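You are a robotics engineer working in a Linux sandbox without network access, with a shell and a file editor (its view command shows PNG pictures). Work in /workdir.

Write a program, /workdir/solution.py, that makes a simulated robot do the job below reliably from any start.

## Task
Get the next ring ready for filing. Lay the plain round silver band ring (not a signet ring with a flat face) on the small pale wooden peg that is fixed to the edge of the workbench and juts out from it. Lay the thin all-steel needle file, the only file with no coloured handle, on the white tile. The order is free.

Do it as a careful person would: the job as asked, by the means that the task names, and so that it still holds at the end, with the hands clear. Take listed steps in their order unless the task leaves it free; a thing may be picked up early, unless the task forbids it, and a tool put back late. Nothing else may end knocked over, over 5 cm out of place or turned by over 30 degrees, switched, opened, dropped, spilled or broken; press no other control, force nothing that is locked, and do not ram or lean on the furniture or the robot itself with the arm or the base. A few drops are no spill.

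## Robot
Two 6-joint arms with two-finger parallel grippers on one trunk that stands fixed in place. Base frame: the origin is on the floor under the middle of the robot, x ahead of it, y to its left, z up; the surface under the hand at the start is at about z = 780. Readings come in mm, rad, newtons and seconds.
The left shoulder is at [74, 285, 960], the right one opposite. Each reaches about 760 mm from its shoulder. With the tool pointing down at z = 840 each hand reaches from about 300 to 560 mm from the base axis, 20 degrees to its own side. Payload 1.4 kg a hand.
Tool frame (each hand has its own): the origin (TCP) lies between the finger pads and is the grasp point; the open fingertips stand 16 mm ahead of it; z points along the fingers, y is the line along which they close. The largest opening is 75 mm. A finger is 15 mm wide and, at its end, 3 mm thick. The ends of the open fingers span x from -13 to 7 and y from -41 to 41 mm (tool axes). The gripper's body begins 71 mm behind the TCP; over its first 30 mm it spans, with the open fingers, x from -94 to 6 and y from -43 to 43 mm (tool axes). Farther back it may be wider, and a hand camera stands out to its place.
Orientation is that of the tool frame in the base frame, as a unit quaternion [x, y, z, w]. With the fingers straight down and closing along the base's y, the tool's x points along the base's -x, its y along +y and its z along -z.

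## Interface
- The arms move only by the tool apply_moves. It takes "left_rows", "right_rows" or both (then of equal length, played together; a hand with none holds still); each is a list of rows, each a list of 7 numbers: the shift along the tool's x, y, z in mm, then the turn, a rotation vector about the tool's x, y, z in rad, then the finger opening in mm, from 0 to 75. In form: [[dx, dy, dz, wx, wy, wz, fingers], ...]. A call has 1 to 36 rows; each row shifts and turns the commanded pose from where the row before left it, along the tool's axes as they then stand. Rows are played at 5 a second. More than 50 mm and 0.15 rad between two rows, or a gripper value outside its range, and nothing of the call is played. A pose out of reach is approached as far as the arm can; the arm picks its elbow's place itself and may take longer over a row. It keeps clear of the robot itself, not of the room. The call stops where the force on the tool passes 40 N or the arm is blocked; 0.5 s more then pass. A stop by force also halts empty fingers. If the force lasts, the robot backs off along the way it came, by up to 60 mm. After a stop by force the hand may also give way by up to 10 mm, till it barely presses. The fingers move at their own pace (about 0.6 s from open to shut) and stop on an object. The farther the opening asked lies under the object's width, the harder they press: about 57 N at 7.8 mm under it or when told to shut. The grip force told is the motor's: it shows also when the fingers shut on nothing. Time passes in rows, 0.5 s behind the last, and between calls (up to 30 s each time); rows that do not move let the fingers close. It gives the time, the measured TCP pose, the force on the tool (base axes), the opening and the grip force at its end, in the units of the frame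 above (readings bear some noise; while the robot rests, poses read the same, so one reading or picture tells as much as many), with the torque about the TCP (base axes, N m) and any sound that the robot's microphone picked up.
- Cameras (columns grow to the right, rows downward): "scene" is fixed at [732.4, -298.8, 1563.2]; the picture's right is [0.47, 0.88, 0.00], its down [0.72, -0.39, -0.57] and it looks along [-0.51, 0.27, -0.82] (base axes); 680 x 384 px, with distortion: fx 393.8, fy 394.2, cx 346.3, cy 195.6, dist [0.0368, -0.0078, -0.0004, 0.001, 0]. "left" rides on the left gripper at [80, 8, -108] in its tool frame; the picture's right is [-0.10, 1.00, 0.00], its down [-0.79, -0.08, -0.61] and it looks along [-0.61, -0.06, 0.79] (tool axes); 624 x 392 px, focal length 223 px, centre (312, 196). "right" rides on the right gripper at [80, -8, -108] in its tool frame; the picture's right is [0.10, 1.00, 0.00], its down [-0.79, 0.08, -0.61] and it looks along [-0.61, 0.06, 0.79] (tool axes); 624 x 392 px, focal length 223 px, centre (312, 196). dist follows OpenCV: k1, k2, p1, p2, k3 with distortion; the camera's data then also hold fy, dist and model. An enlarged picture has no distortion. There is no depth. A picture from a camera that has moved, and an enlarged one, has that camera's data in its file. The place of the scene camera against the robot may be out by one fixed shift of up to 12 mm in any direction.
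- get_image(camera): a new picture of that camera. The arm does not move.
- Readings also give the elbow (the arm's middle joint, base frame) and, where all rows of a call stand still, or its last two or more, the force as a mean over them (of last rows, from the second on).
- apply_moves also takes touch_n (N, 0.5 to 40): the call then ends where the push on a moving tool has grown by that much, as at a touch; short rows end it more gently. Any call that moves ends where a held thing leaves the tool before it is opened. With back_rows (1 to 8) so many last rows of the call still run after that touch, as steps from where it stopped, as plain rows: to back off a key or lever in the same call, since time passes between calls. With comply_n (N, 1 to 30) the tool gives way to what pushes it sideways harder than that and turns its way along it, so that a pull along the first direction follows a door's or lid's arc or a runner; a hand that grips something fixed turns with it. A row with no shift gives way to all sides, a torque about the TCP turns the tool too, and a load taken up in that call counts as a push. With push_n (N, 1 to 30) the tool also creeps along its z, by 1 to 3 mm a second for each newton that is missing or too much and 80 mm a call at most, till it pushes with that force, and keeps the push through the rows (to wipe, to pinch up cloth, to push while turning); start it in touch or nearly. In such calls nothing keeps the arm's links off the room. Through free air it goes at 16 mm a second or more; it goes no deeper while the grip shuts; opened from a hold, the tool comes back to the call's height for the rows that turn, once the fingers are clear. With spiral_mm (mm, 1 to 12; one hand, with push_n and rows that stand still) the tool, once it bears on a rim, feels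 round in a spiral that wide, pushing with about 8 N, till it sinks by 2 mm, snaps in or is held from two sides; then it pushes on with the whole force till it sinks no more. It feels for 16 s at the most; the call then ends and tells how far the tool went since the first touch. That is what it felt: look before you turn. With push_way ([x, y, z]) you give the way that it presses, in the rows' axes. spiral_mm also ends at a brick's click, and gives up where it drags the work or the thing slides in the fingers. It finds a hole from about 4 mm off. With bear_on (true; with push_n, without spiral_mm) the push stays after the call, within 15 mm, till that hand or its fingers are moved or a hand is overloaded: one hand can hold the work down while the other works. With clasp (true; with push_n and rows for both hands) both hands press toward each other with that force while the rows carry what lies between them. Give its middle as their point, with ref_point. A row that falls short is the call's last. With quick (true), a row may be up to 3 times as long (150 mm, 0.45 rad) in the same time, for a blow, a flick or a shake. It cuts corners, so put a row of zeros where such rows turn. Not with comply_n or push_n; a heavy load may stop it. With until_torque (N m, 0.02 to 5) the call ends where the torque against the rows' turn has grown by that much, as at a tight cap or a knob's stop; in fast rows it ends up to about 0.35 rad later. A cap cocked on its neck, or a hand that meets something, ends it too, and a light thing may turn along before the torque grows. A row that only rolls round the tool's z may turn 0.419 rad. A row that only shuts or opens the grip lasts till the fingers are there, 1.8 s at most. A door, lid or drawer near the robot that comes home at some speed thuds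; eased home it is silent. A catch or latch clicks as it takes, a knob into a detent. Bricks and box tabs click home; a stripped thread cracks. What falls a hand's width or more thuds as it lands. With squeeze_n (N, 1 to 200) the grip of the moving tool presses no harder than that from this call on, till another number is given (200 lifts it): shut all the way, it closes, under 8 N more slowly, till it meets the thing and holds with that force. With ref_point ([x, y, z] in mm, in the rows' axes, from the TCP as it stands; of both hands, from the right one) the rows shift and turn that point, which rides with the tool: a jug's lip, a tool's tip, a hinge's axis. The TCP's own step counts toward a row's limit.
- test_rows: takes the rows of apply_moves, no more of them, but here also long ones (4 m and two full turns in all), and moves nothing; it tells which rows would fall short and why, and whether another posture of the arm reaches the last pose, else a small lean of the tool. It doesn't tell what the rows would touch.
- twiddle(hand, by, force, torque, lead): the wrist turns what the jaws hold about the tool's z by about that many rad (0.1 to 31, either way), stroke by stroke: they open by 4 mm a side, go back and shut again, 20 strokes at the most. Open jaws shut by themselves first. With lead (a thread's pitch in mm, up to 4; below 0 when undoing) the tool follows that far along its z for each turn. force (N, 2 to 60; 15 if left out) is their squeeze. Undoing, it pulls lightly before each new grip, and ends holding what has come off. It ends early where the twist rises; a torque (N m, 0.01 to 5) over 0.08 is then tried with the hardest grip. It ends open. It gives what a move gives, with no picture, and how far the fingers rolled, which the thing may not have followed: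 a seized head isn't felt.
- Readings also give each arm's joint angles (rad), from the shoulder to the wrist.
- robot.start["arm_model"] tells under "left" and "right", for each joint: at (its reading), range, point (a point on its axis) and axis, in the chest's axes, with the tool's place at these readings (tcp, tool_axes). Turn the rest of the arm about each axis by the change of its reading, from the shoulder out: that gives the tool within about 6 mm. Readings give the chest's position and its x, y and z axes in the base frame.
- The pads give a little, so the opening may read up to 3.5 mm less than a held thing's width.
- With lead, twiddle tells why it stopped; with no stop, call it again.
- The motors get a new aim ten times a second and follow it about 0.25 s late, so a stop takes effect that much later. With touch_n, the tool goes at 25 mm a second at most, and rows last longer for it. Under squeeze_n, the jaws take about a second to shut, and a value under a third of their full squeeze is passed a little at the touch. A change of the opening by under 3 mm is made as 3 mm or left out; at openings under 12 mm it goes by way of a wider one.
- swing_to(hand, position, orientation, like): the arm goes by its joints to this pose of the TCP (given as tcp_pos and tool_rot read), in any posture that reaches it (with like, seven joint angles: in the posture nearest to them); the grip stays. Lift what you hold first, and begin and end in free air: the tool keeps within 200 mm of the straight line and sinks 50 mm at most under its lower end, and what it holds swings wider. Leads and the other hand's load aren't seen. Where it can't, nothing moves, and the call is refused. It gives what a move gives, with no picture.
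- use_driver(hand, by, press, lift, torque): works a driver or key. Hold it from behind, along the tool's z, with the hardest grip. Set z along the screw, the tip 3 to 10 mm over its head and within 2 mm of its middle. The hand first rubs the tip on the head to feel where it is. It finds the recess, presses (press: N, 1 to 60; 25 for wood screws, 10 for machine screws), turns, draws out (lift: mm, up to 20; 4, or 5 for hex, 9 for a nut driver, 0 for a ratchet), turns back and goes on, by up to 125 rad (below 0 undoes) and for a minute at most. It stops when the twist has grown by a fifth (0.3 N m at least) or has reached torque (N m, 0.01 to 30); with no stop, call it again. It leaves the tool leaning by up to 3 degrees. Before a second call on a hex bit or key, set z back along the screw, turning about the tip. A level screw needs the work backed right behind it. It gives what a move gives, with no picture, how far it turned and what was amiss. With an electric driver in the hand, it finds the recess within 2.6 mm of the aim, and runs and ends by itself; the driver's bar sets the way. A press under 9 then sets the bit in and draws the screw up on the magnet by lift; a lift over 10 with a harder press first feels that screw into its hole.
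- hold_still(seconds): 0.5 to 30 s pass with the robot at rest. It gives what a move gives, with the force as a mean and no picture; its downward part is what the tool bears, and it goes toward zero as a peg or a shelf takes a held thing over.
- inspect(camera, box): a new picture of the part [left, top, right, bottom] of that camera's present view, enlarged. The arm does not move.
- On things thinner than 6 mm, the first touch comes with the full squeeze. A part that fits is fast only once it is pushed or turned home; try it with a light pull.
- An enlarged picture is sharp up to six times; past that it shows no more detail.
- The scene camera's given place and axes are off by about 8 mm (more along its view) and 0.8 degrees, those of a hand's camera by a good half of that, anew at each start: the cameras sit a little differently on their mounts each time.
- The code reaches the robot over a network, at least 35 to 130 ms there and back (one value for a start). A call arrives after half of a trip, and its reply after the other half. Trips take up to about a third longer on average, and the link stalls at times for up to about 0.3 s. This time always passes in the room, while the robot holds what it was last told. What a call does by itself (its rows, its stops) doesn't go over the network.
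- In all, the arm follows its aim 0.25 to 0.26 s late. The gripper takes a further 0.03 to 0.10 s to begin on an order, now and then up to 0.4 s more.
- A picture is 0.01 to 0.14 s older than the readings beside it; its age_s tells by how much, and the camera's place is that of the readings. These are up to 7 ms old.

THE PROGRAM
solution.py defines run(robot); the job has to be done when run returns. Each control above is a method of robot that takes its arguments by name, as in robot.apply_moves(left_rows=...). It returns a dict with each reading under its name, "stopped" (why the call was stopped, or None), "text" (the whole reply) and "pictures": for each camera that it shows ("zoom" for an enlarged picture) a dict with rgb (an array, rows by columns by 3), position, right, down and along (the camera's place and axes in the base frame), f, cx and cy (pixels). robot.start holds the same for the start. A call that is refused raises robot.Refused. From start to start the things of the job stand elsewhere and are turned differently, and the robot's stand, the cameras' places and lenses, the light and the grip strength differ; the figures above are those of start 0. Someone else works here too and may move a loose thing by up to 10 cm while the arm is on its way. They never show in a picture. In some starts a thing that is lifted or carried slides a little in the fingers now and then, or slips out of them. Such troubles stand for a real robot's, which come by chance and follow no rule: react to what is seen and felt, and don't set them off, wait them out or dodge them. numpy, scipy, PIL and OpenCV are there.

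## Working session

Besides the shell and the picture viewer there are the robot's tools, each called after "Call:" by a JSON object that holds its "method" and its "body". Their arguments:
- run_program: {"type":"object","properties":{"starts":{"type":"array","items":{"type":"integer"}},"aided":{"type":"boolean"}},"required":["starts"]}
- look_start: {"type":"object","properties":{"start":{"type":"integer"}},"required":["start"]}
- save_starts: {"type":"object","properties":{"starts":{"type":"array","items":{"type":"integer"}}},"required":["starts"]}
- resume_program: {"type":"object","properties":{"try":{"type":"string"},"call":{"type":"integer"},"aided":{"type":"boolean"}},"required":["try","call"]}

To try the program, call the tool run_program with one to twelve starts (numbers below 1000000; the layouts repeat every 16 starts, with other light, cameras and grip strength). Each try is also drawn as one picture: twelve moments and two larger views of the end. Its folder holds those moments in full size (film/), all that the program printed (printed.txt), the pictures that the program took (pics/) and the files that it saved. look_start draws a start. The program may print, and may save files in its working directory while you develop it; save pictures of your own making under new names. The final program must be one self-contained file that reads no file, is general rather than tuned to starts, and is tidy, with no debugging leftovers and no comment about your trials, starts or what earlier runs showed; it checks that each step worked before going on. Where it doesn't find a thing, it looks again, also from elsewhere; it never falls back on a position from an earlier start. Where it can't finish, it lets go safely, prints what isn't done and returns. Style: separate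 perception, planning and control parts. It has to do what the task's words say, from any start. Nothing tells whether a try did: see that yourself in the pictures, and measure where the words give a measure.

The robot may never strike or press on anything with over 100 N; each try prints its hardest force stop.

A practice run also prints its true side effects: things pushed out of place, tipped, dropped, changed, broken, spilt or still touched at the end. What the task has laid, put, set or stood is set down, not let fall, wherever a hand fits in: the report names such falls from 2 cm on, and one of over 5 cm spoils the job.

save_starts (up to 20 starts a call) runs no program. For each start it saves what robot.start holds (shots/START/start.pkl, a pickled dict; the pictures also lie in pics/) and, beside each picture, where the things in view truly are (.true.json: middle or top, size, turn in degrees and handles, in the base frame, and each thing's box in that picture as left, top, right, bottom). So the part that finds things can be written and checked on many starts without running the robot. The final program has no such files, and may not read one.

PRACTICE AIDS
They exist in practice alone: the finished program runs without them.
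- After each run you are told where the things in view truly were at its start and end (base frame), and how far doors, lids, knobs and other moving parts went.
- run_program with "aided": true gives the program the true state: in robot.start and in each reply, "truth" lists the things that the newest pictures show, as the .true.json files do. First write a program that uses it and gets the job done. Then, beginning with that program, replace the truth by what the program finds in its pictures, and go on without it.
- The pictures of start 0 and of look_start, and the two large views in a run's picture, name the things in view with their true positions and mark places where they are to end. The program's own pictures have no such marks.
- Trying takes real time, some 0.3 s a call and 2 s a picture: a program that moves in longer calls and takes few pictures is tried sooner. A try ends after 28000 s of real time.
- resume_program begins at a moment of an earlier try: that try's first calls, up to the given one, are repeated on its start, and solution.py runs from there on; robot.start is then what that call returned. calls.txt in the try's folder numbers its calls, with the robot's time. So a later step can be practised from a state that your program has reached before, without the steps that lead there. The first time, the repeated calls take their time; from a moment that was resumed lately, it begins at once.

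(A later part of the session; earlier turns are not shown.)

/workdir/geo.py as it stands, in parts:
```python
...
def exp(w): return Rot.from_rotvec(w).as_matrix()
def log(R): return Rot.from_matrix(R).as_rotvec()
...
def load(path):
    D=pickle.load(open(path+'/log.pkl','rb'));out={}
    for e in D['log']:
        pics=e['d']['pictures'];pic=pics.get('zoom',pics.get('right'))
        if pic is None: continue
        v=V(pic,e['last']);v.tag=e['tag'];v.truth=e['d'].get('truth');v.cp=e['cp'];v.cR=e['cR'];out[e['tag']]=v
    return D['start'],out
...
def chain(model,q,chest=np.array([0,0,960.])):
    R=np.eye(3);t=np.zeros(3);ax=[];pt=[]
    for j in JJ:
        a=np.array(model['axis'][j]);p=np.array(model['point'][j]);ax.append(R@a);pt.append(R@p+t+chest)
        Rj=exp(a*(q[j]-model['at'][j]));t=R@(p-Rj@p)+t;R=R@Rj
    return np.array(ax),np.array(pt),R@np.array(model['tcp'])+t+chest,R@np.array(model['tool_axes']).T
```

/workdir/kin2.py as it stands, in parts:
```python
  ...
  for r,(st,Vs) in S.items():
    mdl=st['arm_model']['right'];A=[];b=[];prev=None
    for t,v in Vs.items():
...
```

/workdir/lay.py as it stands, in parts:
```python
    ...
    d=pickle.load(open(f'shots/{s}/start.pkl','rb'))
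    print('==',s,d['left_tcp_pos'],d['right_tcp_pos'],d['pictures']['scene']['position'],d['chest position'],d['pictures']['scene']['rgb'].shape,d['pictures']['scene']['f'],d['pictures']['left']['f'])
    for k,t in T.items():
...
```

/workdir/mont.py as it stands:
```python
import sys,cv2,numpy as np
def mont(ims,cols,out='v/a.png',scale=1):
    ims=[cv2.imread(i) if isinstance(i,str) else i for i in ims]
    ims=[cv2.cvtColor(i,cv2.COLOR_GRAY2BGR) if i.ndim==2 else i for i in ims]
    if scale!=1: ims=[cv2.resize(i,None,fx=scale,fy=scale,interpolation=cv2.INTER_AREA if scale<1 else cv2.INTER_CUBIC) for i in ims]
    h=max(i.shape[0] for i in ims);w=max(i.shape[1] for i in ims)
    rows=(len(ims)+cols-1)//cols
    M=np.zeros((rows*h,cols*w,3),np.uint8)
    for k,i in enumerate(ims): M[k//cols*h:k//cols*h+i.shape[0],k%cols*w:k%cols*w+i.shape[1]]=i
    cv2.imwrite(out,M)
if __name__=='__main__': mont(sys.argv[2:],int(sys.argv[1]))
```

View /workdir/v/a.png

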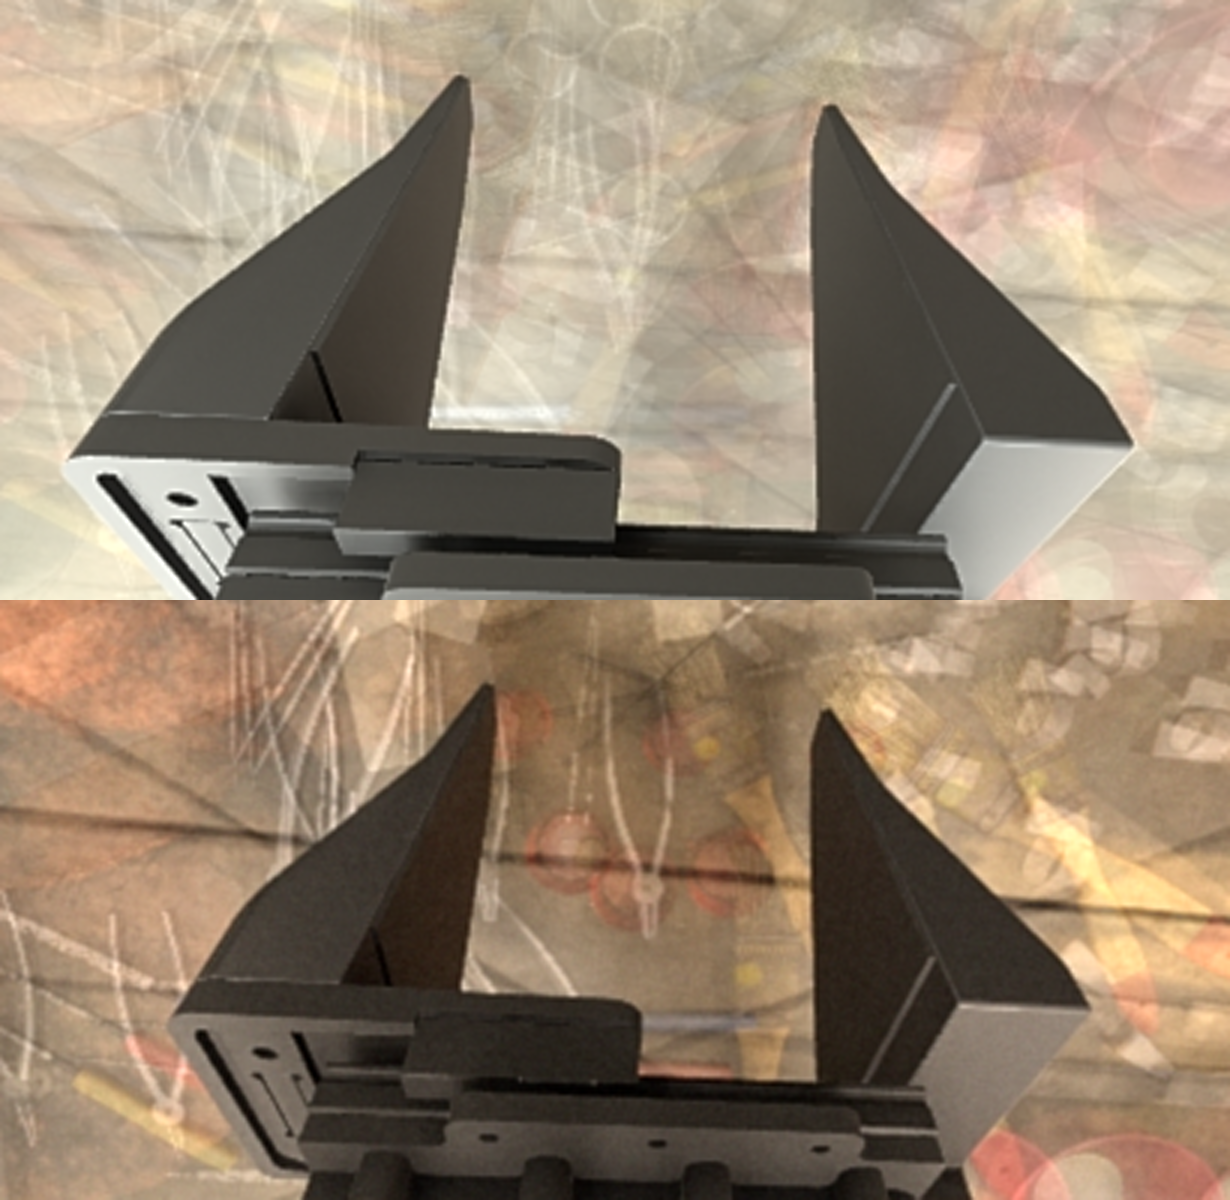

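```bash
cd /workdir; cat > he2.py <<'E'
from geo import *
from mont import mont
from scipy.ndimage import map_coordinates
S=pickle.load(open('gt_true.pkl','rb'))
X={0:[0.04,3.01,1.23,-.51,-.08,-.11],1:[-2.95,1.98,5.28,-.35,-.17,.03],3:[2.98,-.37,-7.54,.05,-.1,.17],5:[7.5,-.13,-9.33,-.51,.07,-.05],6:[-2.98,-3.67,-.51,-.39,-.19,-.09],7:[-6.07,-2.79,6.49,-.3,-.25,.21]}
cams=[];pics=[]
for k,s in enumerate(X):
    Vs=S['runs/005_start%d'%s][1];vs=[v for t,v in Vs.items() if t[0]=='v']
    Rc=Rot.from_matrix([v.tR.T@v.R0 for v in vs]).mean().as_matrix();tc=np.mean([v.tR.T@(v.t0-v.tp) for v in vs],0)
    cams.append((exp(np.radians(X[s][3:]))@Rc,tc+X[s][:3]))
    pics.append((k,vs[0].K,np.mean([v.g for v in vs]),np.mean([v.rgb.astype(float).mean(2) for v in vs],0)))
    for t in('g75','g40','g12'): pics.append((k,Vs[t].K,Vs[t].g,cv2.GaussianBlur(Vs[t].rgb.astype(float).mean(2),(0,0),1)))
print([p[2] for p in pics[:4]])
def bp(u,v,axis,val):
    R,t=cams[0];d=R@np.linalg.inv(pics[0][1])@[90+(u+.5)/3-.5,140+(v+.5)/3-.5,1];P=t+d*(val-t[axis])/d[axis];return [P[0],abs(P[1])-37.45,P[2]]
M0=np.array([bp(1133,443,0,6),bp(1097,385,0,6),bp(897,197,0,6),bp(872,166,0,6),bp(835,106,0,6),bp(824,105,0,6),bp(814,135,1,37.45),bp(812,200,1,37.45),bp(817,400,1,37.45)])
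print(M0)
NS=[4,10,3,5,2,2,4,8]
def samples(M,g):
    P=[];D=[];sg=[]
    for side in(-1,1):
        Q=M*[1,side,1]+[0,side*g/2,0]
        for a,b,n in zip(Q[:-1],Q[1:],NS):
            f=((np.arange(n)+1)/(n+1))[:,None];P.append(a+(b-a)*f);D.append(np.tile((b-a)/np.linalg.norm(b-a),(n,1)));sg+=[side]*n
    return np.vstack(P),np.vstack(D),np.array(sg)
def pr(P,cam,K,x):
    u=(P-cam[1]-x[:3])@(exp(x[3:])@cam[0])@K.T;return u[:,:2]/u[:,2:]
x=np.zeros((6,6));M=M0.copy()
for it in range(6):
    obs=[]
    for k,K,g,im in pics:
        P,D,sg=samples(M,g);u=pr(P,cams[k],K,x[k]);T=pr(P+D*.1,cams[k],K,x[k])-u;T/=np.linalg.norm(T,axis=1)[:,None];N=np.column_stack([-T[:,1],T[:,0]])*sg[:,None]
        z=K[0,0]/223.4;s=np.arange(-1,1.001,.02)*(4 if it<2 else 2)*z
        q=u[:,None]+N[:,None]*s[None,:,None];f=lambda q:map_coordinates(im,[q[...,1],q[...,0]],order=3,mode='nearest')
        gr=f(q+N[:,None]*.7)-f(q-N[:,None]*.7);j=gr.argmax(1)
        ok=(gr.max(1)>4)&(j>0)&(j<len(s)-1)&(u.min(1)>5)&(u[:,0]<618)&(u[:,1]<386)
        obs.append((ok,q[np.arange(len(u)),j],N))
    def res(p):
        M=p[:27].reshape(9,3);x=p[27:].reshape(6,6);r=[]
        for (k,K,g,im),(ok,e,N) in zip(pics,obs): r.append((((pr(samples(M,g)[0],cams[k],K,x[k])-e)*N).sum(1))[ok]/(.2 if K[0,0]<300 else .5))
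        return np.concatenate(r+[(M-M0).ravel()/3,(M[:6,0]-6)/1,M[5:,1]/1,(x/[.7,.7,.7,.004,.004,.004]).ravel()])
    o=least_squares(res,np.r_[M.ravel(),x.ravel()],loss='soft_l1',x_scale='jac');M=o.x[:27].reshape(9,3);x=o.x[27:].reshape(6,6)
    print(np.median(abs(o.fun)),len(o.fun))
print(M);print(x*[1,1,1,57,57,57]);print(np.array([c[1] for c in cams])+x[:,:3])
pickle.dump((M,[(exp(y[3:])@c[0],c[1]+y[:3]) for c,y in zip(cams,x)]),open('he.pkl','wb'))
ims=[]
for k,K,g,im in [pics[i] for i in(2,3,10,14)]:
    im=cv2.cvtColor(cv2.resize(np.uint8(np.clip(im*1.7,0,255)),None,fx=2,fy=2),cv2.COLOR_GRAY2BGR)
    for side in(-1,1): cv2.polylines(im,[np.int32((pr(M*[1,side,1]+[0,side*g/2,0],cams[k],K,x[k])*2+.5)*16)],False,(0,255,0),1,cv2.LINE_AA,4)
    ims.append(im[280:620,300:900])
mont(ims,2)
E
python3 he2.py
```

```text
[np.float64(74.90000000000003), 74.9, 39.9, 11.9]
[[  6.    24.24 -62.91]
 [  6.    24.03 -54.51]
 [  6.     6.93 -16.92]
 [  6.     4.61  -8.14]
 [  6.     1.85  12.37]
 [  6.    -0.53  12.42]
 [ -3.44   0.    14.8 ]
 [-13.6    0.     4.27]
 [-36.53   0.   -30.61]]
0.5269147843936579 1255
0.4406141873998344 1419
0.44585311762356916 1425
0.401682093593444 1450
0.4220733806677177 1400
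0.3973142516334202 1381
[[  6.74  23.73 -53.77]
 [  6.    29.84 -65.69]
 [  6.44   7.73 -13.75]
 [  6.1    7.22 -10.34]
 [  6.11   2.69  15.16]
 [  5.9    0.08  13.4 ]
 [ -4.26  -0.    14.  ]
 [-17.84   0.07  -0.51]
 [-39.77   1.62 -25.54]]
[[ 0.91  0.79 -0.22  0.07  0.05  0.22]
 [-0.66 -0.06  0.1   0.21 -0.03  0.26]
 [-0.19 -0.26 -0.03  0.02 -0.02 -0.12]
 [-1.16  0.35  0.58  0.12 -0.01  0.37]
 [-0.23  0.5  -0.46  0.14 -0.04 -0.06]
 [ 1.22 -1.04 -0.06  0.13 -0.01 -0.16]]
[[  79.99   -4.43 -108.04]
 [  77.29   -5.28 -103.55]
 [  83.49   -8.6  -116.35]
 [  87.07   -7.1  -117.47]
 [  77.13  -11.9  -109.85]
 [  74.12  -10.92 -102.76]]
```

View /workdir/v/a.png

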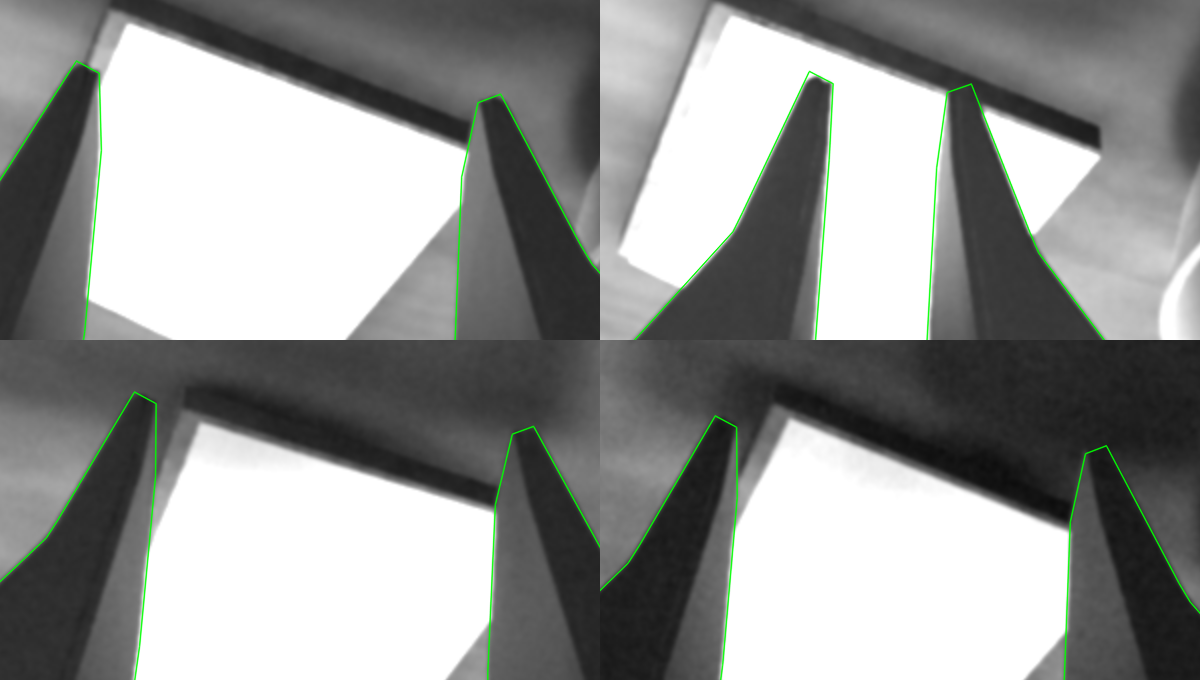

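```bash
cd /workdir
mkdir -p parts; cat > parts/10_geometry.py <<'E'
"""Lay the band ring on the bench pin and the all-steel needle file on the white tile.

The arm's readings are some degrees off, so the program calibrates itself: it registers every
hand picture on the bench's grain, fits an error model of the arm to these registrations, and
finds its own fingers in the pictures. All places below are in that corrected frame, in mm,
with the bench top at BENCH_Z.

Parts: geometry, perception, planning, control, the job.
"""
import itertools
from dataclasses import dataclass

import cv2
import numpy as np
from scipy import ndimage
from scipy.spatial.transform import Rotation

SIDE, OTHER_SIDE = "right", "left"
BENCH_Z = 780.0
WIDE_OPEN = 75.0


# ======================================================================================
# Geometry
# ======================================================================================

def turn(vector):
    return Rotation.from_rotvec(vector).as_matrix()


def turn_vector(matrix):
    return Rotation.from_matrix(matrix).as_rotvec()


def cross_matrix(v):
    m = np.zeros(v.shape[:-1] + (3, 3))
    m[..., 0, 1], m[..., 0, 2], m[..., 1, 2] = -v[..., 2], v[..., 1], -v[..., 0]
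    return m - np.swapaxes(m, -1, -2)


def heading(degrees):
    return np.array([np.cos(np.radians(degrees)), np.sin(np.radians(degrees)), 0.0])


def above_bench(xy, height):
    return np.array([xy[0], xy[1], BENCH_Z + height])


def attitude(yaw, pitch=0.0, roll=0.0):
    """Tool axes; all zero is fingers down, and a positive pitch points them toward the yaw."""
    lean = Rotation.from_euler("ZYX", [yaw, -pitch, roll], degrees=True)
    return lean.as_matrix() @ np.diag([-1.0, 1.0, -1.0])


class Pose:
    def __init__(self, axes, origin):
        self.axes = np.asarray(axes, float)
        self.origin = np.asarray(origin, float)

    def __matmul__(self, other):
        return Pose(self.axes @ other.axes, self.apply(other.origin))

    def apply(self, points):
        return np.asarray(points, float) @ self.axes.T + self.origin

    def inverse(self):
        return Pose(self.axes.T, -self.axes.T @ self.origin)

    def plus(self, step):
        """Shifted by step[:3] and turned about its own origin by step[3:], in the outer axes."""
        return Pose(turn(step[3:]) @ self.axes, self.origin + step[:3])

    def minus(self, other):
        return np.r_[self.origin - other.origin, turn_vector(self.axes @ other.axes.T)]

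    def raised(self, height):
        return Pose(self.axes, self.origin + [0.0, 0.0, height])

    def toward(self, other, share):
        return self.plus(share * other.minus(self))


ORIGIN = Pose(np.eye(3), np.zeros(3))


def pose_with(axes, tool_point, place):
    """The tool pose with these axes that brings a point of the tool to a place."""
    return Pose(axes, np.asarray(place, float) - axes @ np.asarray(tool_point, float))


@dataclass
class Grid:
    """A level raster whose rows run along x and whose columns run along y."""
    corner: np.ndarray
    shape: tuple
    step: float

    @staticmethod
    def around(centre, half, step):
        cells = np.ceil(np.broadcast_to(half, 2) / step).astype(int)
        return Grid(np.asarray(centre[:2], float) - cells * step, tuple(2 * cells + 1), step)

    def place(self, cells):
        return self.corner + np.asarray(cells, float) * self.step

    def cell(self, places):
        return (np.asarray(places, float)[..., :2] - self.corner) / self.step

    def coordinates(self):
        x = self.corner[0] + self.step * np.arange(self.shape[0], dtype=np.float32)
        y = self.corner[1] + self.step * np.arange(self.shape[1], dtype=np.float32)
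        return x[:, None], y[None, :]

    def sample(self, raster, places, order=1, outside=0.0):
        cells = np.moveaxis(self.cell(places), -1, 0)
        return ndimage.map_coordinates(raster, cells, order=order, cval=outside)

    def blur(self, raster, sigma):
        return cv2.GaussianBlur(raster, (0, 0), sigma / self.step)

    def disc(self, radius):
        size = 2 * int(round(radius / self.step)) + 1
        return cv2.getStructuringElement(cv2.MORPH_ELLIPSE, (size, size))


class Linkage:
    """The arm's nominal kinematics."""

    def __init__(self, start):
        model = start["arm_model"][SIDE]
        chest = Pose(np.transpose(start["chest axes"]), start["chest position"])
        self.moving = [j for j, axis in enumerate(model["axis"]) if any(axis)]
        self.rest = np.array(model["at"])[self.moving]
        self.limits = np.array(model["range"])[self.moving]
        axes = np.array(model["axis"])[self.moving] @ chest.axes.T
        self.axes = axes / np.linalg.norm(axes, axis=1, keepdims=True)
        self.points = chest.apply(np.array(model["point"])[self.moving])
        tool_axes = Rotation.from_matrix(np.transpose(model["tool_axes"])).as_matrix()
        self.tool = chest @ Pose(tool_axes, model["tcp"])

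    def chain(self, joints):
        """The joints' axes, a point on each, and the tool's pose."""
        link, axes, points = ORIGIN, [], []
        turns = turn(self.axes * (joints - self.rest)[:, None])
        for axis, point, joint_turn in zip(self.axes, self.points, turns):
            axes.append(link.axes @ axis)
            points.append(link.apply(point))
            link = link @ Pose(joint_turn, point - joint_turn @ point)
        return np.array(axes), np.array(points), link @ self.tool

    @staticmethod
    def jacobian(axes, points, place):
        return np.vstack([np.cross(axes, place - points).T, axes.T])

    def solve(self, pose, joints, margin=0.04):
        """Joint angles near the given ones that reach the pose, or None."""
        weight = np.r_[1, 1, 1, 200, 200, 200]
        for _ in range(40):
            axes, points, tool = self.chain(joints)
            miss = pose.minus(tool) * weight
            if np.abs(miss).max() < 0.1:
                return joints
            jacobian = self.jacobian(axes, points, tool.origin) * weight[:, None]
            step = np.linalg.solve(jacobian.T @ jacobian + 4 * np.eye(6), jacobian.T @ miss)
            step *= min(1.0, 0.4 / np.abs(step).max())
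            moved = np.clip(joints + step, self.limits[:, 0] + margin, self.limits[:, 1] - margin)
            if np.abs(moved - joints).max() < 1e-5:
                break
            joints = moved
        return None


@dataclass
class Reading:
    """What the motors tell; travel is the way each joint last moved."""
    pose: Pose
    joints: np.ndarray
    travel: np.ndarray
    opening: float


class ArmErrors:
    """Where the tool truly is for a reading: base, joint zeros, tool mount, sag and play."""

    MEAN = np.r_[0, 0, 0, 0, -0.015, 0,
                 np.zeros(12),
                 0, 0.0008, 0.0008, 0.01, 0.011, 0,
                 -0.0025, -0.0006, 0, 0, -0.0008, -0.0006]
    SPREAD = np.r_[20, 20, 12, 0.005, 0.006, 0.004,
                   0.008, 0.01, 0.01, 0.04, 0.04, 0.04,
                   1.0, 1.0, 1.0, 0.004, 0.004, 0.004,
                   1e-5, 0.0005, 0.0005, 0.003, 0.004, 1e-5,
                   0.0008, 0.0005, 0.0005, 0.0005, 0.0005, 0.0005]
    LINK_WEIGHTS = np.array([13.7, 9.8, 4.4, 3.9, 6.9])

    def __init__(self, linkage):
        self.linkage = linkage
        self.values = self.MEAN.copy()

    def _gravity_torques(self, axes, points, tool):
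        centres = np.vstack([(points[1:4] + points[2:5]) / 2, points[5],
                             tool.apply([-35, 0, -100])])
        torques = np.zeros(6)
        for link, (weight, centre) in enumerate(zip(self.LINK_WEIGHTS, centres), start=1):
            moments = np.cross(centre - points, [0, 0, -weight / 1000])
            torques[:link + 1] += (axes * moments).sum(1)[:link + 1]
        return torques

    def _correction(self, joints, travel):
        """The poses that go before and behind a read pose, and the parts of their Jacobian."""
        base, zeros, mount, sag, play = self.values.reshape(5, 6)
        axes, points, tool = self.linkage.chain(joints)
        torques = self._gravity_torques(axes, points, tool)
        bent = self.linkage.chain(joints + zeros + sag * torques + play * travel)[2]
        foot = Pose(np.eye(3), points[0])
        before = foot.plus(base) @ foot.inverse() @ bent @ tool.inverse()
        return before, ORIGIN.plus(mount), (axes, points, torques)

    def true_pose(self, reading):
        before, behind, _ = self._correction(reading.joints, reading.travel)
        return before @ reading.pose @ behind

    def jacobian(self, reading):
        axes, points, torques = self._correction(reading.joints, reading.travel)[2]
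        by_joint = self.linkage.jacobian(axes, points, reading.pose.origin)
        by_base = np.eye(6)
        by_base[:3, 3:] = -cross_matrix(reading.pose.origin - points[0])
        by_mount = np.kron(np.eye(2), reading.pose.axes)
        return np.hstack([by_base, by_joint, by_mount, by_joint * torques,
                          by_joint * reading.travel])

    def read_pose(self, true_pose, joints):
        """The read pose and joint angles at which the tool has a true pose, or None."""
        for _ in range(3):
            before, behind, _ = self._correction(joints, np.zeros(6))
            pose = before.inverse() @ true_pose @ behind.inverse()
            joints = self.linkage.solve(pose, joints)
            if joints is None:
                return None
        return pose, joints


E
cat > parts/20_views.py <<'E'
# ======================================================================================
# Perception: pictures, and where they were taken from
# ======================================================================================

# One finger's outline as the hand camera sees it: x, distance outside the pad, z (tool frame).
FINGER_OUTLINE = [((6.1, 24.0, -52.0), (6.4, 8.2, -15.0), 10),
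                  ((6.1, 7.0, -9.0), (6.1, 3.0, 13.4), 5),
                  ((6.05, 2.4, 14.95), (5.9, 0.4, 13.6), 2),
                  ((5.9, 0.1, 13.4), (-4.3, 0.0, 14.0), 2),
                  ((-4.3, 0.0, 14.0), (-17.8, 0.1, -0.5), 4),
                  ((-17.8, 0.1, -0.5), (-39.8, 1.6, -25.5), 8)]
FINGER_HULL = np.array([(6.5, 0, 15.5), (6.5, 3, 15.5), (-5, 0, 15.5), (-5, 3, 15.5),
                        (6.5, 25, -54), (6.5, 25, -75), (6.5, 0, -75), (-75, 0, -64),
                        (-75, 25, -64)])
PALM_HULL = np.array(list(itertools.product((6.5, -90), (-45, 45), (-63, -150))))
WORK_AREA = Grid(np.array([150.0, -560.0]), (560, 760), 1.0)


def camera_pose(picture):
    axes = np.transpose([picture["right"], picture["down"], picture["along"]])
    return Pose(Rotation.from_matrix(axes).as_matrix(), picture["position"])


def lens_matrix(picture):
    return np.array([[picture["f"], 0, picture["cx"] - 0.5],
                     [0, picture["f"], picture["cy"] - 0.5], [0, 0, 1.0]])


def project(camera, lens, points):
    pixels = camera.inverse().apply(points) @ lens.T
    return pixels[..., :2] / np.maximum(pixels[..., 2:], 1e-3)


def finger_points(points, side, opening):
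    return np.asarray(points) * [1, side, 1] + [0, side * opening / 2, 0]


class Station:
    """A resting place of the hand: what the motors told, and the tool's estimated pose."""

    def __init__(self, reading, tool, eye):
        self.reading, self.tool, self.eye = reading, tool, eye
        self.overview = None

    @property
    def camera(self):
        return self.tool @ self.eye.mount


class View:
    """A picture, whole or enlarged, taken at a station."""

    def __init__(self, station, picture):
        self.station = station
        self.rgb = picture["rgb"]
        self.lens = lens_matrix(picture)
        self.shade = np.log(self.rgb.astype(np.float32).mean(2) + 12)
        self.clear = self._clear_of_hand(station.eye, station.reading.opening)

    def _clear_of_hand(self, eye, opening):
        mask = np.ones(self.shade.shape, np.uint8)
        for hull in [finger_points(FINGER_HULL, side, opening) for side in (-1, 1)] + [PALM_HULL]:
            pixels = np.clip(project(eye.mount, self.lens, hull), -20000, 20000)
            cv2.fillConvexPoly(mask, cv2.convexHull(pixels.astype(np.int32)), 0)
        margin = (0.004 if eye.calibrated else 0.06) * self.lens[0, 0]
        return (cv2.distanceTransform(mask, cv2.DIST_L2, 3) > margin).astype(np.uint8)

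    def project(self, points):
        return project(self.station.camera, self.lens, points)

    def on_level(self, pixels, height=0.0):
        """Where the pixels' rays meet the level this high above the bench."""
        camera = self.station.camera
        rays = np.c_[pixels, np.ones(len(pixels))] @ np.linalg.inv(self.lens).T @ camera.axes.T
        return camera.origin + rays * (BENCH_Z + height - camera.origin[2]) / rays[:, 2:]

    def plan(self, raster, grid, height=0.0, interpolation=cv2.INTER_LINEAR):
        """A raster of this picture as seen straight from above, true to scale at a height."""
        camera = self.station.camera
        to_place = np.c_[[0, grid.step, 0], [grid.step, 0, 0],
                         above_bench(grid.corner, height) - camera.origin]
        return cv2.warpPerspective(raster, self.lens @ camera.axes.T @ to_place, grid.shape[::-1],
                                   flags=interpolation | cv2.WARP_INVERSE_MAP)

    def covers(self, grid, height=0.0, coarsest=2.2):
        """The cells that this picture shows with pixels no larger than coarsest."""
        camera = self.station.camera
        x, y = grid.coordinates()
        drop = camera.origin[2] - BENCH_Z - height
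        along = camera.axes[:, 2]
        depth = ((x - camera.origin[0]) * along[0] + (y - camera.origin[1]) * along[1]
                 - drop * along[2])
        deepest = np.cbrt(drop * (coarsest * self.lens[0, 0]) ** 2)
        in_picture = self.plan(self.clear, grid, height, cv2.INTER_NEAREST) > 0
        return in_picture & (depth > 20) & (depth < deepest)

    def grain(self, grid, height=0.0):
        """The plan view's fine pattern, freed of light and shadow, and where it is valid."""
        valid = self.covers(grid, height).astype(np.float32)
        shade = self.plan(self.shade, grid, height) * valid
        fine, broad = (grid.blur(shade, s) / (grid.blur(valid, s) + 1e-6) for s in (0.8, 3.5))
        pattern = (fine - broad) * valid
        return pattern / np.sqrt(grid.blur(pattern * pattern, 3.0) + 0.015 ** 2), valid


class Eye:
    """The hand camera's mount: as it is told, and as the fingers in its pictures show it."""

    def __init__(self, tool, picture):
        self.told = tool.inverse() @ camera_pose(picture)
        self.mount = self.told
        self.calibrated = False

    def calibrate(self, views):
        """Fit the fingers' outline to the mean of pictures with different backgrounds."""
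        mean = np.mean([view.shade for view in views], axis=0)
        lens, opening = views[0].lens, views[0].station.reading.opening
        points, tangents, sides = [], [], []
        for side, (first, last, count) in itertools.product((-1, 1), FINGER_OUTLINE):
            first, last = finger_points([first, last], side, opening)
            points.append(np.linspace(first, last, count + 2)[1:-1])
            tangents.append(np.tile((last - first) * 0.01, (count, 1)))
            sides += [side] * count
        points, tangents, sides = np.vstack(points), np.vstack(tangents), np.array(sides)

        def outline(mount):
            pixels = project(mount, lens, points)
            along = project(mount, lens, points + tangents) - pixels
            along /= np.linalg.norm(along, axis=1, keepdims=True)
            return pixels, along[:, ::-1] * [-1, 1] * sides[:, None]

        def contrast(pixels, normals, order):
            outer, inner = (ndimage.map_coordinates(mean, np.moveaxis(p[..., ::-1], -1, 0),
                                                    order=order, mode="nearest")
                            for p in (pixels + normals, pixels - normals))
            return outer - inner

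        shifts = np.array(list(itertools.product(np.arange(-15, 15.1, 1.25), repeat=3)))
        normals = outline(self.told)[1]
        trials = project(self.told, lens, points[None] - shifts[:, None])
        fit = np.clip(contrast(trials, normals * 1.8, 1), -0.3, 0.4).mean(1)
        mount = self.told.plus(np.r_[shifts[fit.argmax()], 0, 0, 0])
        spread = np.r_[8, 8, 8, 0.008, 0.008, 0.008]
        for reach in (4.0, 3.0, 2.0, 1.5, 1.5):
            pixels, normals = outline(mount)
            offsets = np.linspace(-reach, reach, 81)
            probes = pixels[:, None] + normals[:, None] * offsets[:, None]
            miss = offsets[contrast(probes, normals[:, None] * 0.7, 3).argmax(1)]
            slopes = np.transpose([((outline(mount.plus(step))[0] - pixels) * normals).sum(1) / size
                                   for size, step in zip(spread / 100, np.diag(spread / 100))])
            weights = 1 / (0.3 ** 2 + (miss / reach) ** 2)
            normal = slopes.T * weights @ slopes + np.diag(spread ** -2)
            pull = slopes.T * weights @ miss - mount.minus(self.told) / spread ** 2
            mount = mount.plus(np.linalg.solve(normal, pull))
        self.mount, self.calibrated = mount, bool(np.median(np.abs(miss)) < 0.6)
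        return self.calibrated


@dataclass
class Ties:
    """Pixels of two views that show the same spots of the bench."""
    first: View
    second: View
    first_pixels: np.ndarray
    second_pixels: np.ndarray
    weights: np.ndarray

    def linearise(self):
        """Weighted misses in the second view, and their slopes by both tool poses."""
        camera = self.second.station.camera
        spots = self.first.on_level(self.first_pixels)
        misses = self.weights @ (self.second.project(spots) - self.second_pixels)[:, :, None]
        local = camera.inverse().apply(spots)
        by_local = np.zeros((len(spots), 2, 3))
        by_local[:, 0, 0] = by_local[:, 1, 1] = 1
        by_local[:, :, 2] = -local[:, :2] / local[:, 2:]
        by_spot = self.weights @ by_local @ camera.axes.T
        by_spot *= self.second.lens[0, 0] / local[:, 2, None, None]
        rays = spots - self.first.station.camera.origin
        by_first = by_spot @ (np.eye(3) - rays[:, :, None] * [0, 0, 1] / rays[:, 2, None, None])
        slopes = [by_first, -by_first @ cross_matrix(spots - self.first.station.tool.origin),
                  -by_spot, by_spot @ cross_matrix(spots - self.second.station.tool.origin)]
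        return misses[:, :, 0], np.concatenate(slopes, axis=2)


def correlation_peak(scores):
    """The peak's place to a part of a cell and its sharpness, or None where it is unclear."""
    row, column = np.unravel_index(scores.argmax(), scores.shape)
    inside = 0 < row < scores.shape[0] - 1 and 0 < column < scores.shape[1] - 1
    if not inside or scores[row, column] < 0.55:
        return None
    near = scores[row - 1:row + 2, column - 1:column + 2].astype(float)
    slope = np.array([near[2, 1] - near[0, 1], near[1, 2] - near[1, 0]]) / 2
    twist = (near[2, 2] + near[0, 0] - near[0, 2] - near[2, 0]) / 4
    bend = -np.array([[near[2, 1] + near[0, 1] - 2 * near[1, 1], twist],
                      [twist, near[1, 2] + near[1, 0] - 2 * near[1, 1]]])
    if np.linalg.eigvalsh(bend)[0] < 0.012:
        return None
    offset = np.linalg.solve(bend, slope)
    if np.abs(offset).max() > 1:
        return None
    return offset + [row, column], np.linalg.cholesky(30 * bend / (1.08 - near[1, 1])).T


def tie_views(first, second, reach, half=11):
    """Match patches of the bench's grain that lie within reach of each other in two views."""
    grid = WORK_AREA
    (first_grain, first_valid), (second_grain, second_valid) = first.grain(grid), second.grain(grid)
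    square = np.ones((2 * half + 1, 2 * half + 1), np.uint8)
    shared = cv2.erode((first_valid * second_valid).astype(np.uint8), square, borderValue=0)
    padded = np.pad(second_grain, reach)
    found = []
    for row, column in np.argwhere(shared[::half, ::half]) * half:
        patch = first_grain[row - half:row + half + 1, column - half:column + half + 1]
        window = padded[row - half:row + half + 1 + 2 * reach,
                        column - half:column + half + 1 + 2 * reach]
        peak = correlation_peak(cv2.matchTemplate(window, patch, cv2.TM_CCOEFF_NORMED))
        if peak:
            found.append(((row, column), peak[0] - reach + [row, column], peak[1]))
    if len(found) < 20:
        return None
    here, there, weights = (np.array(part, float) for part in zip(*found))
    plane, on_plane = cv2.findHomography(here, there, cv2.RANSAC, 0.8)
    if plane is None or on_plane.sum() < max(20, 0.3 * len(found)):
        return None
    keep = on_plane[:, 0] > 0
    here, there = (np.c_[grid.place(cells[keep]), np.full(keep.sum(), BENCH_Z)]
                   for cells in (here, there))
    pixels = second.project(there)
    per_cell = np.stack([second.project(there + step) - pixels
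                         for step in np.eye(3)[:2] * grid.step], axis=2)
    return Ties(first, second, first.project(here), pixels, weights[keep] @ np.linalg.inv(per_cell))


class Tracker:
    """Keeps the stations' poses and the arm's error model in accord with the pictures."""

    MODEL_NOISE = np.r_[0.35, 0.35, 0.35, 0.001, 0.001, 0.001]
    FRAME_NOISE = 3.0

    def __init__(self, errors):
        self.errors = errors
        self.stations = []
        self.ties = []

    def begin(self, stations):
        """Register the first stations, whose poses are known only roughly. True if it worked."""
        self.stations = list(stations)
        views = [station.overview for station in stations]
        for station in stations:
            station.tool = self.errors.true_pose(station.reading)
        rounds = [(14, list(zip(views, views[1:])))]
        rounds += [(reach, list(itertools.combinations(views, 2))) for reach in (6, 3)]
        for reach, pairs in rounds:
            self.ties = [ties for ties in (tie_views(*pair, reach) for pair in pairs) if ties]
            self._adjust(10)
        return len(self.ties) >= len(stations) - 1

    def add(self, station):
        coarse = Grid(WORK_AREA.corner, tuple(n // 10 for n in WORK_AREA.shape), 10.0)
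        seen = station.overview.covers(coarse, coarsest=1.5)
        partners = sorted((old.overview for old in self.stations),
                          key=lambda view: -(view.covers(coarse, coarsest=1.5) & seen).sum())
        found = (tie_views(view, station.overview, 5) for view in partners[:4])
        self.ties += [ties for ties in found if ties]
        self.stations.append(station)
        self._adjust(5)

    def _adjust(self, rounds):
        """Gauss-Newton over the error model and all tool poses, robust against false ties."""
        count = len(self.errors.values)
        model = np.arange(count)
        slots = {id(station): count + 6 * k + np.arange(6)
                 for k, station in enumerate(self.stations)}
        size = count + 6 * len(self.stations)
        for left in range(rounds, 0, -1):
            normal, pull = np.zeros((size, size)), np.zeros(size)

            def account(where, slopes, misses):
                normal[np.ix_(where, where)] += slopes.T @ slopes
                pull[where] -= slopes.T @ misses

            account(model, np.diag(1 / self.errors.SPREAD),
                    (self.errors.values - self.errors.MEAN) / self.errors.SPREAD)
            anchor = self.stations[0]
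            account(slots[id(anchor)], np.eye(6)[:2] / self.FRAME_NOISE,
                    anchor.tool.minus(anchor.reading.pose)[:2] / self.FRAME_NOISE)
            for station in self.stations:
                misses = station.tool.minus(self.errors.true_pose(station.reading))
                scale = self.MODEL_NOISE
                if left <= 3:
                    scale = scale * max(1.0, np.linalg.norm(misses / scale) / 4)
                slopes = np.hstack([-self.errors.jacobian(station.reading), np.eye(6)])
                account(np.r_[model, slots[id(station)]], slopes / scale[:, None], misses / scale)
            tolerance = 1.5 * max(1, 2 ** (left - 3))
            for ties in self.ties:
                misses, slopes = ties.linearise()
                trust = 0.5 / np.sqrt(1 + (misses ** 2).sum(1) / tolerance ** 2)
                account(np.r_[slots[id(ties.first.station)], slots[id(ties.second.station)]],
                        (slopes * trust[:, None, None]).reshape(-1, 12),
                        (misses * trust[:, None]).ravel())
            step = np.linalg.solve(normal, pull)
            self.errors.values += step[model]
            for station in self.stations:
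                station.tool = station.tool.plus(step[slots[id(station)]])


E
cat > dev.py <<'E'
import glob,pickle,sys,time
src=''.join(open(f).read() for f in sorted(glob.glob('/workdir/parts/*.py')))
exec(compile(src,'sol','exec'))
from mont import mont
np.set_printoptions(precision=2,suppress=True,linewidth=200)
E
cat > t2.py <<'E'
from dev import *
import geo
from geo import V
S=pickle.load(open('gt_true.pkl','rb'));M,HE=pickle.load(open('he.pkl','rb'))
for (r,(st,Vs)),he in zip(S.items(),HE):
    D=pickle.load(open(r+'/log.pkl','rb'));L={e['tag']:e for e in D['log']}
    lk=Linkage(st);er=ArmErrors(lk);tr=Tracker(er)
    eye=Eye(Pose(Rotation.from_quat(st['right_tool_rot']).as_matrix(),st['right_tcp_pos']),st['pictures']['right'])
    prev=lk.rest;ST={}
    for t,e in L.items():
        if t[0]!='v': continue
        pic=e['d']['pictures']['right'];q=np.array(e['last']['right_joint angles'])[lk.moving]
        rd=Reading(camera_pose(pic)@eye.told.inverse(),q,np.sign(q-prev),e['last']['right_grip_width']);prev=q
        s=Station(rd,rd.pose,eye);s.overview=View(s,pic);s.pic=pic;ST[t]=s
    first=['v0','v1','v2','v4','v6'];t0=time.time()
    ok=eye.calibrate([ST[t].overview for t in first]);t1=time.time()
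    tip=np.array([0,0,15.]);print(r,ok,'tip err',he[0]@eye.mount.inverse().apply(tip)+he[1]-tip,np.degrees(turn_vector(eye.mount.axes@he[0].T)))
    for s in ST.values(): s.overview=View(s,s.pic)
    print(tr.begin([ST[t] for t in first]),[len(x.weights) for x in tr.ties],t1-t0,time.time()-t1)
    out=[]
    for t in ['v7','v8','v11','v12','v15','v17','v18','v19']:
        s=ST[t];s.tool=er.true_pose(s.reading);p=s.tool;n=len(tr.ties);tr.add(s);v=Vs[t]
        gt=Pose(v.R,v.t)@eye.mount.inverse()
        out.append(np.r_[p.origin-s.tool.origin,s.tool.origin-gt.origin,np.degrees(s.tool.minus(gt)[3:]),sum(len(x.weights) for x in tr.ties[n:])])
    print(np.array(out)[[0,2,3,5,7]])
E
time python3 t2.py
```

```text
runs/005_start0 True tip err [-0.08 -0.01 -0.29] [-0.03  0.13 -0.01]
True [549, 302, 310, 146, 502, 451, 270, 444, 274, 252] 0.15190529823303223 3.2353012561798096
[[ -0.13   0.18   0.16  -1.57   1.22  -0.28   0.01  -0.06  -0.2  907.  ]
 [  1.29  -0.11  -0.19  -1.4    1.18  -0.15   0.03  -0.05  -0.3  662.  ]
 [ -0.02   0.18  -0.05  -1.4    1.22  -0.12   0.01  -0.05  -0.31 779.  ]
 [ -0.07   0.14   0.    -1.39  -0.05   0.19  -0.02  -0.04  -0.29 470.  ]
 [ -0.04  -0.02  -0.25  -1.23  -0.27   0.12  -0.03  -0.03  -0.32 417.  ]]
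runs/005_start1 True tip err [ 0.03 -0.04 -0.88] [-0.03  0.22 -0.04]
True [386, 236, 235, 122, 468, 396, 237, 372, 291, 202] 0.10972714424133301 3.1193902492523193
[[  0.     0.1    0.17  -3.78   3.54  -0.28  -0.05  -0.09  -0.44 602.  ]
 [ -0.42   1.66   0.55  -3.23   3.39  -0.28  -0.02  -0.03  -0.52 558.  ]
 [ -0.21   0.21  -0.31  -3.2    3.39  -0.18  -0.03  -0.02  -0.53 668.  ]
 [  0.2    0.     0.04  -3.27   1.26   0.03  -0.03   0.02  -0.54 455.  ]
 [  0.24   0.09  -0.2   -3.06   0.7    0.16  -0.01   0.02  -0.52 423.  ]]
runs/005_start3 True tip err [-0.05  0.02 -0.61] [0.01 0.28 0.01]
True [499, 353, 371, 195, 552, 464, 310, 452, 351, 325] 0.11081600189208984 3.743239641189575
[[  0.09   0.03   0.08  -5.06  -0.15  -0.21   0.02  -0.05   0.61 923.  ]
 [ -0.55   0.29   0.22  -5.62   0.27  -0.35   0.01  -0.08   0.53 638.  ]
 [  0.12   0.07  -0.01  -5.56   0.3   -0.27   0.03  -0.05   0.52 649.  ]
 [  0.12  -0.09  -0.29  -5.35   2.21   0.08   0.03  -0.05   0.6  338.  ]
 [ -0.03   0.38   0.17  -5.38   3.22   0.07  -0.04  -0.03   0.55 319.  ]]
runs/005_start5 True tip err [ 0.03 -0.05 -0.84] [-0.01  0.19  0.04]
True [383, 289, 293, 189, 438, 386, 289, 360, 305, 293] 0.1510009765625 3.8756399154663086
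[[  0.37   0.03  -0.4   -4.33   3.66  -0.43   0.06  -0.11  -0.18 778.  ]
 [ -0.28   1.04   0.01  -4.13   3.76  -0.1   -0.01  -0.07  -0.42 474.  ]
 [ -0.51   0.53  -0.19  -4.12   3.65   0.    -0.02  -0.06  -0.42 551.  ]
 [  0.06   0.27  -0.75  -3.93   1.95   0.66  -0.12   0.    -0.44 241.  ]
 [  0.45  -0.04  -1.12  -3.2    1.99   0.85  -0.1   -0.04  -0.56  73.  ]]
runs/005_start6 True tip err [-0.03  0.   -0.62] [-0.02  0.17 -0.02]
True [516, 293, 279, 107, 521, 467, 235, 411, 244, 172] 0.10604429244995117 3.0872609615325928
[[  0.2    0.     0.16  -2.57  -0.8    0.18   0.01  -0.07   0.46 945.  ]
 [ -0.34  -0.2    0.18  -2.53  -0.53   0.2    0.01  -0.07   0.29 574.  ]
 [ -0.19   0.42   0.3   -2.53  -0.54   0.15   0.    -0.06   0.3  690.  ]
 [ -0.35   0.43   0.21  -2.29   0.57   0.39  -0.01  -0.07   0.23 461.  ]
 [ -0.07   0.2    0.5   -2.23   0.99   0.23  -0.05  -0.04   0.19 419.  ]]
runs/005_start7 True tip err [-0.07  0.02 -0.18] [-0.    0.14 -0.01]
True [452, 240, 245, 119, 511, 394, 222, 390, 253, 186] 0.1350722312927246 3.1581013202667236
[[  0.19  -0.02  -0.24  -3.03   0.92  -0.17   0.    -0.06   0.23 711.  ]
 [  2.45   0.72  -0.45  -2.92   1.11  -0.03   0.01  -0.04   0.07 619.  ]
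 [  0.84  -0.16  -0.02  -2.93   1.07   0.02  -0.    -0.04   0.07 734.  ]
 [ -0.28   0.33   0.36  -2.87   1.43   0.     0.    -0.04   0.09 462.  ]
 [  0.04   0.24  -0.2   -2.99   1.71   0.06  -0.02  -0.     0.09 408.  ]]
real	0m41.624s
user	0m42.361s
sys	0m0.850s
```

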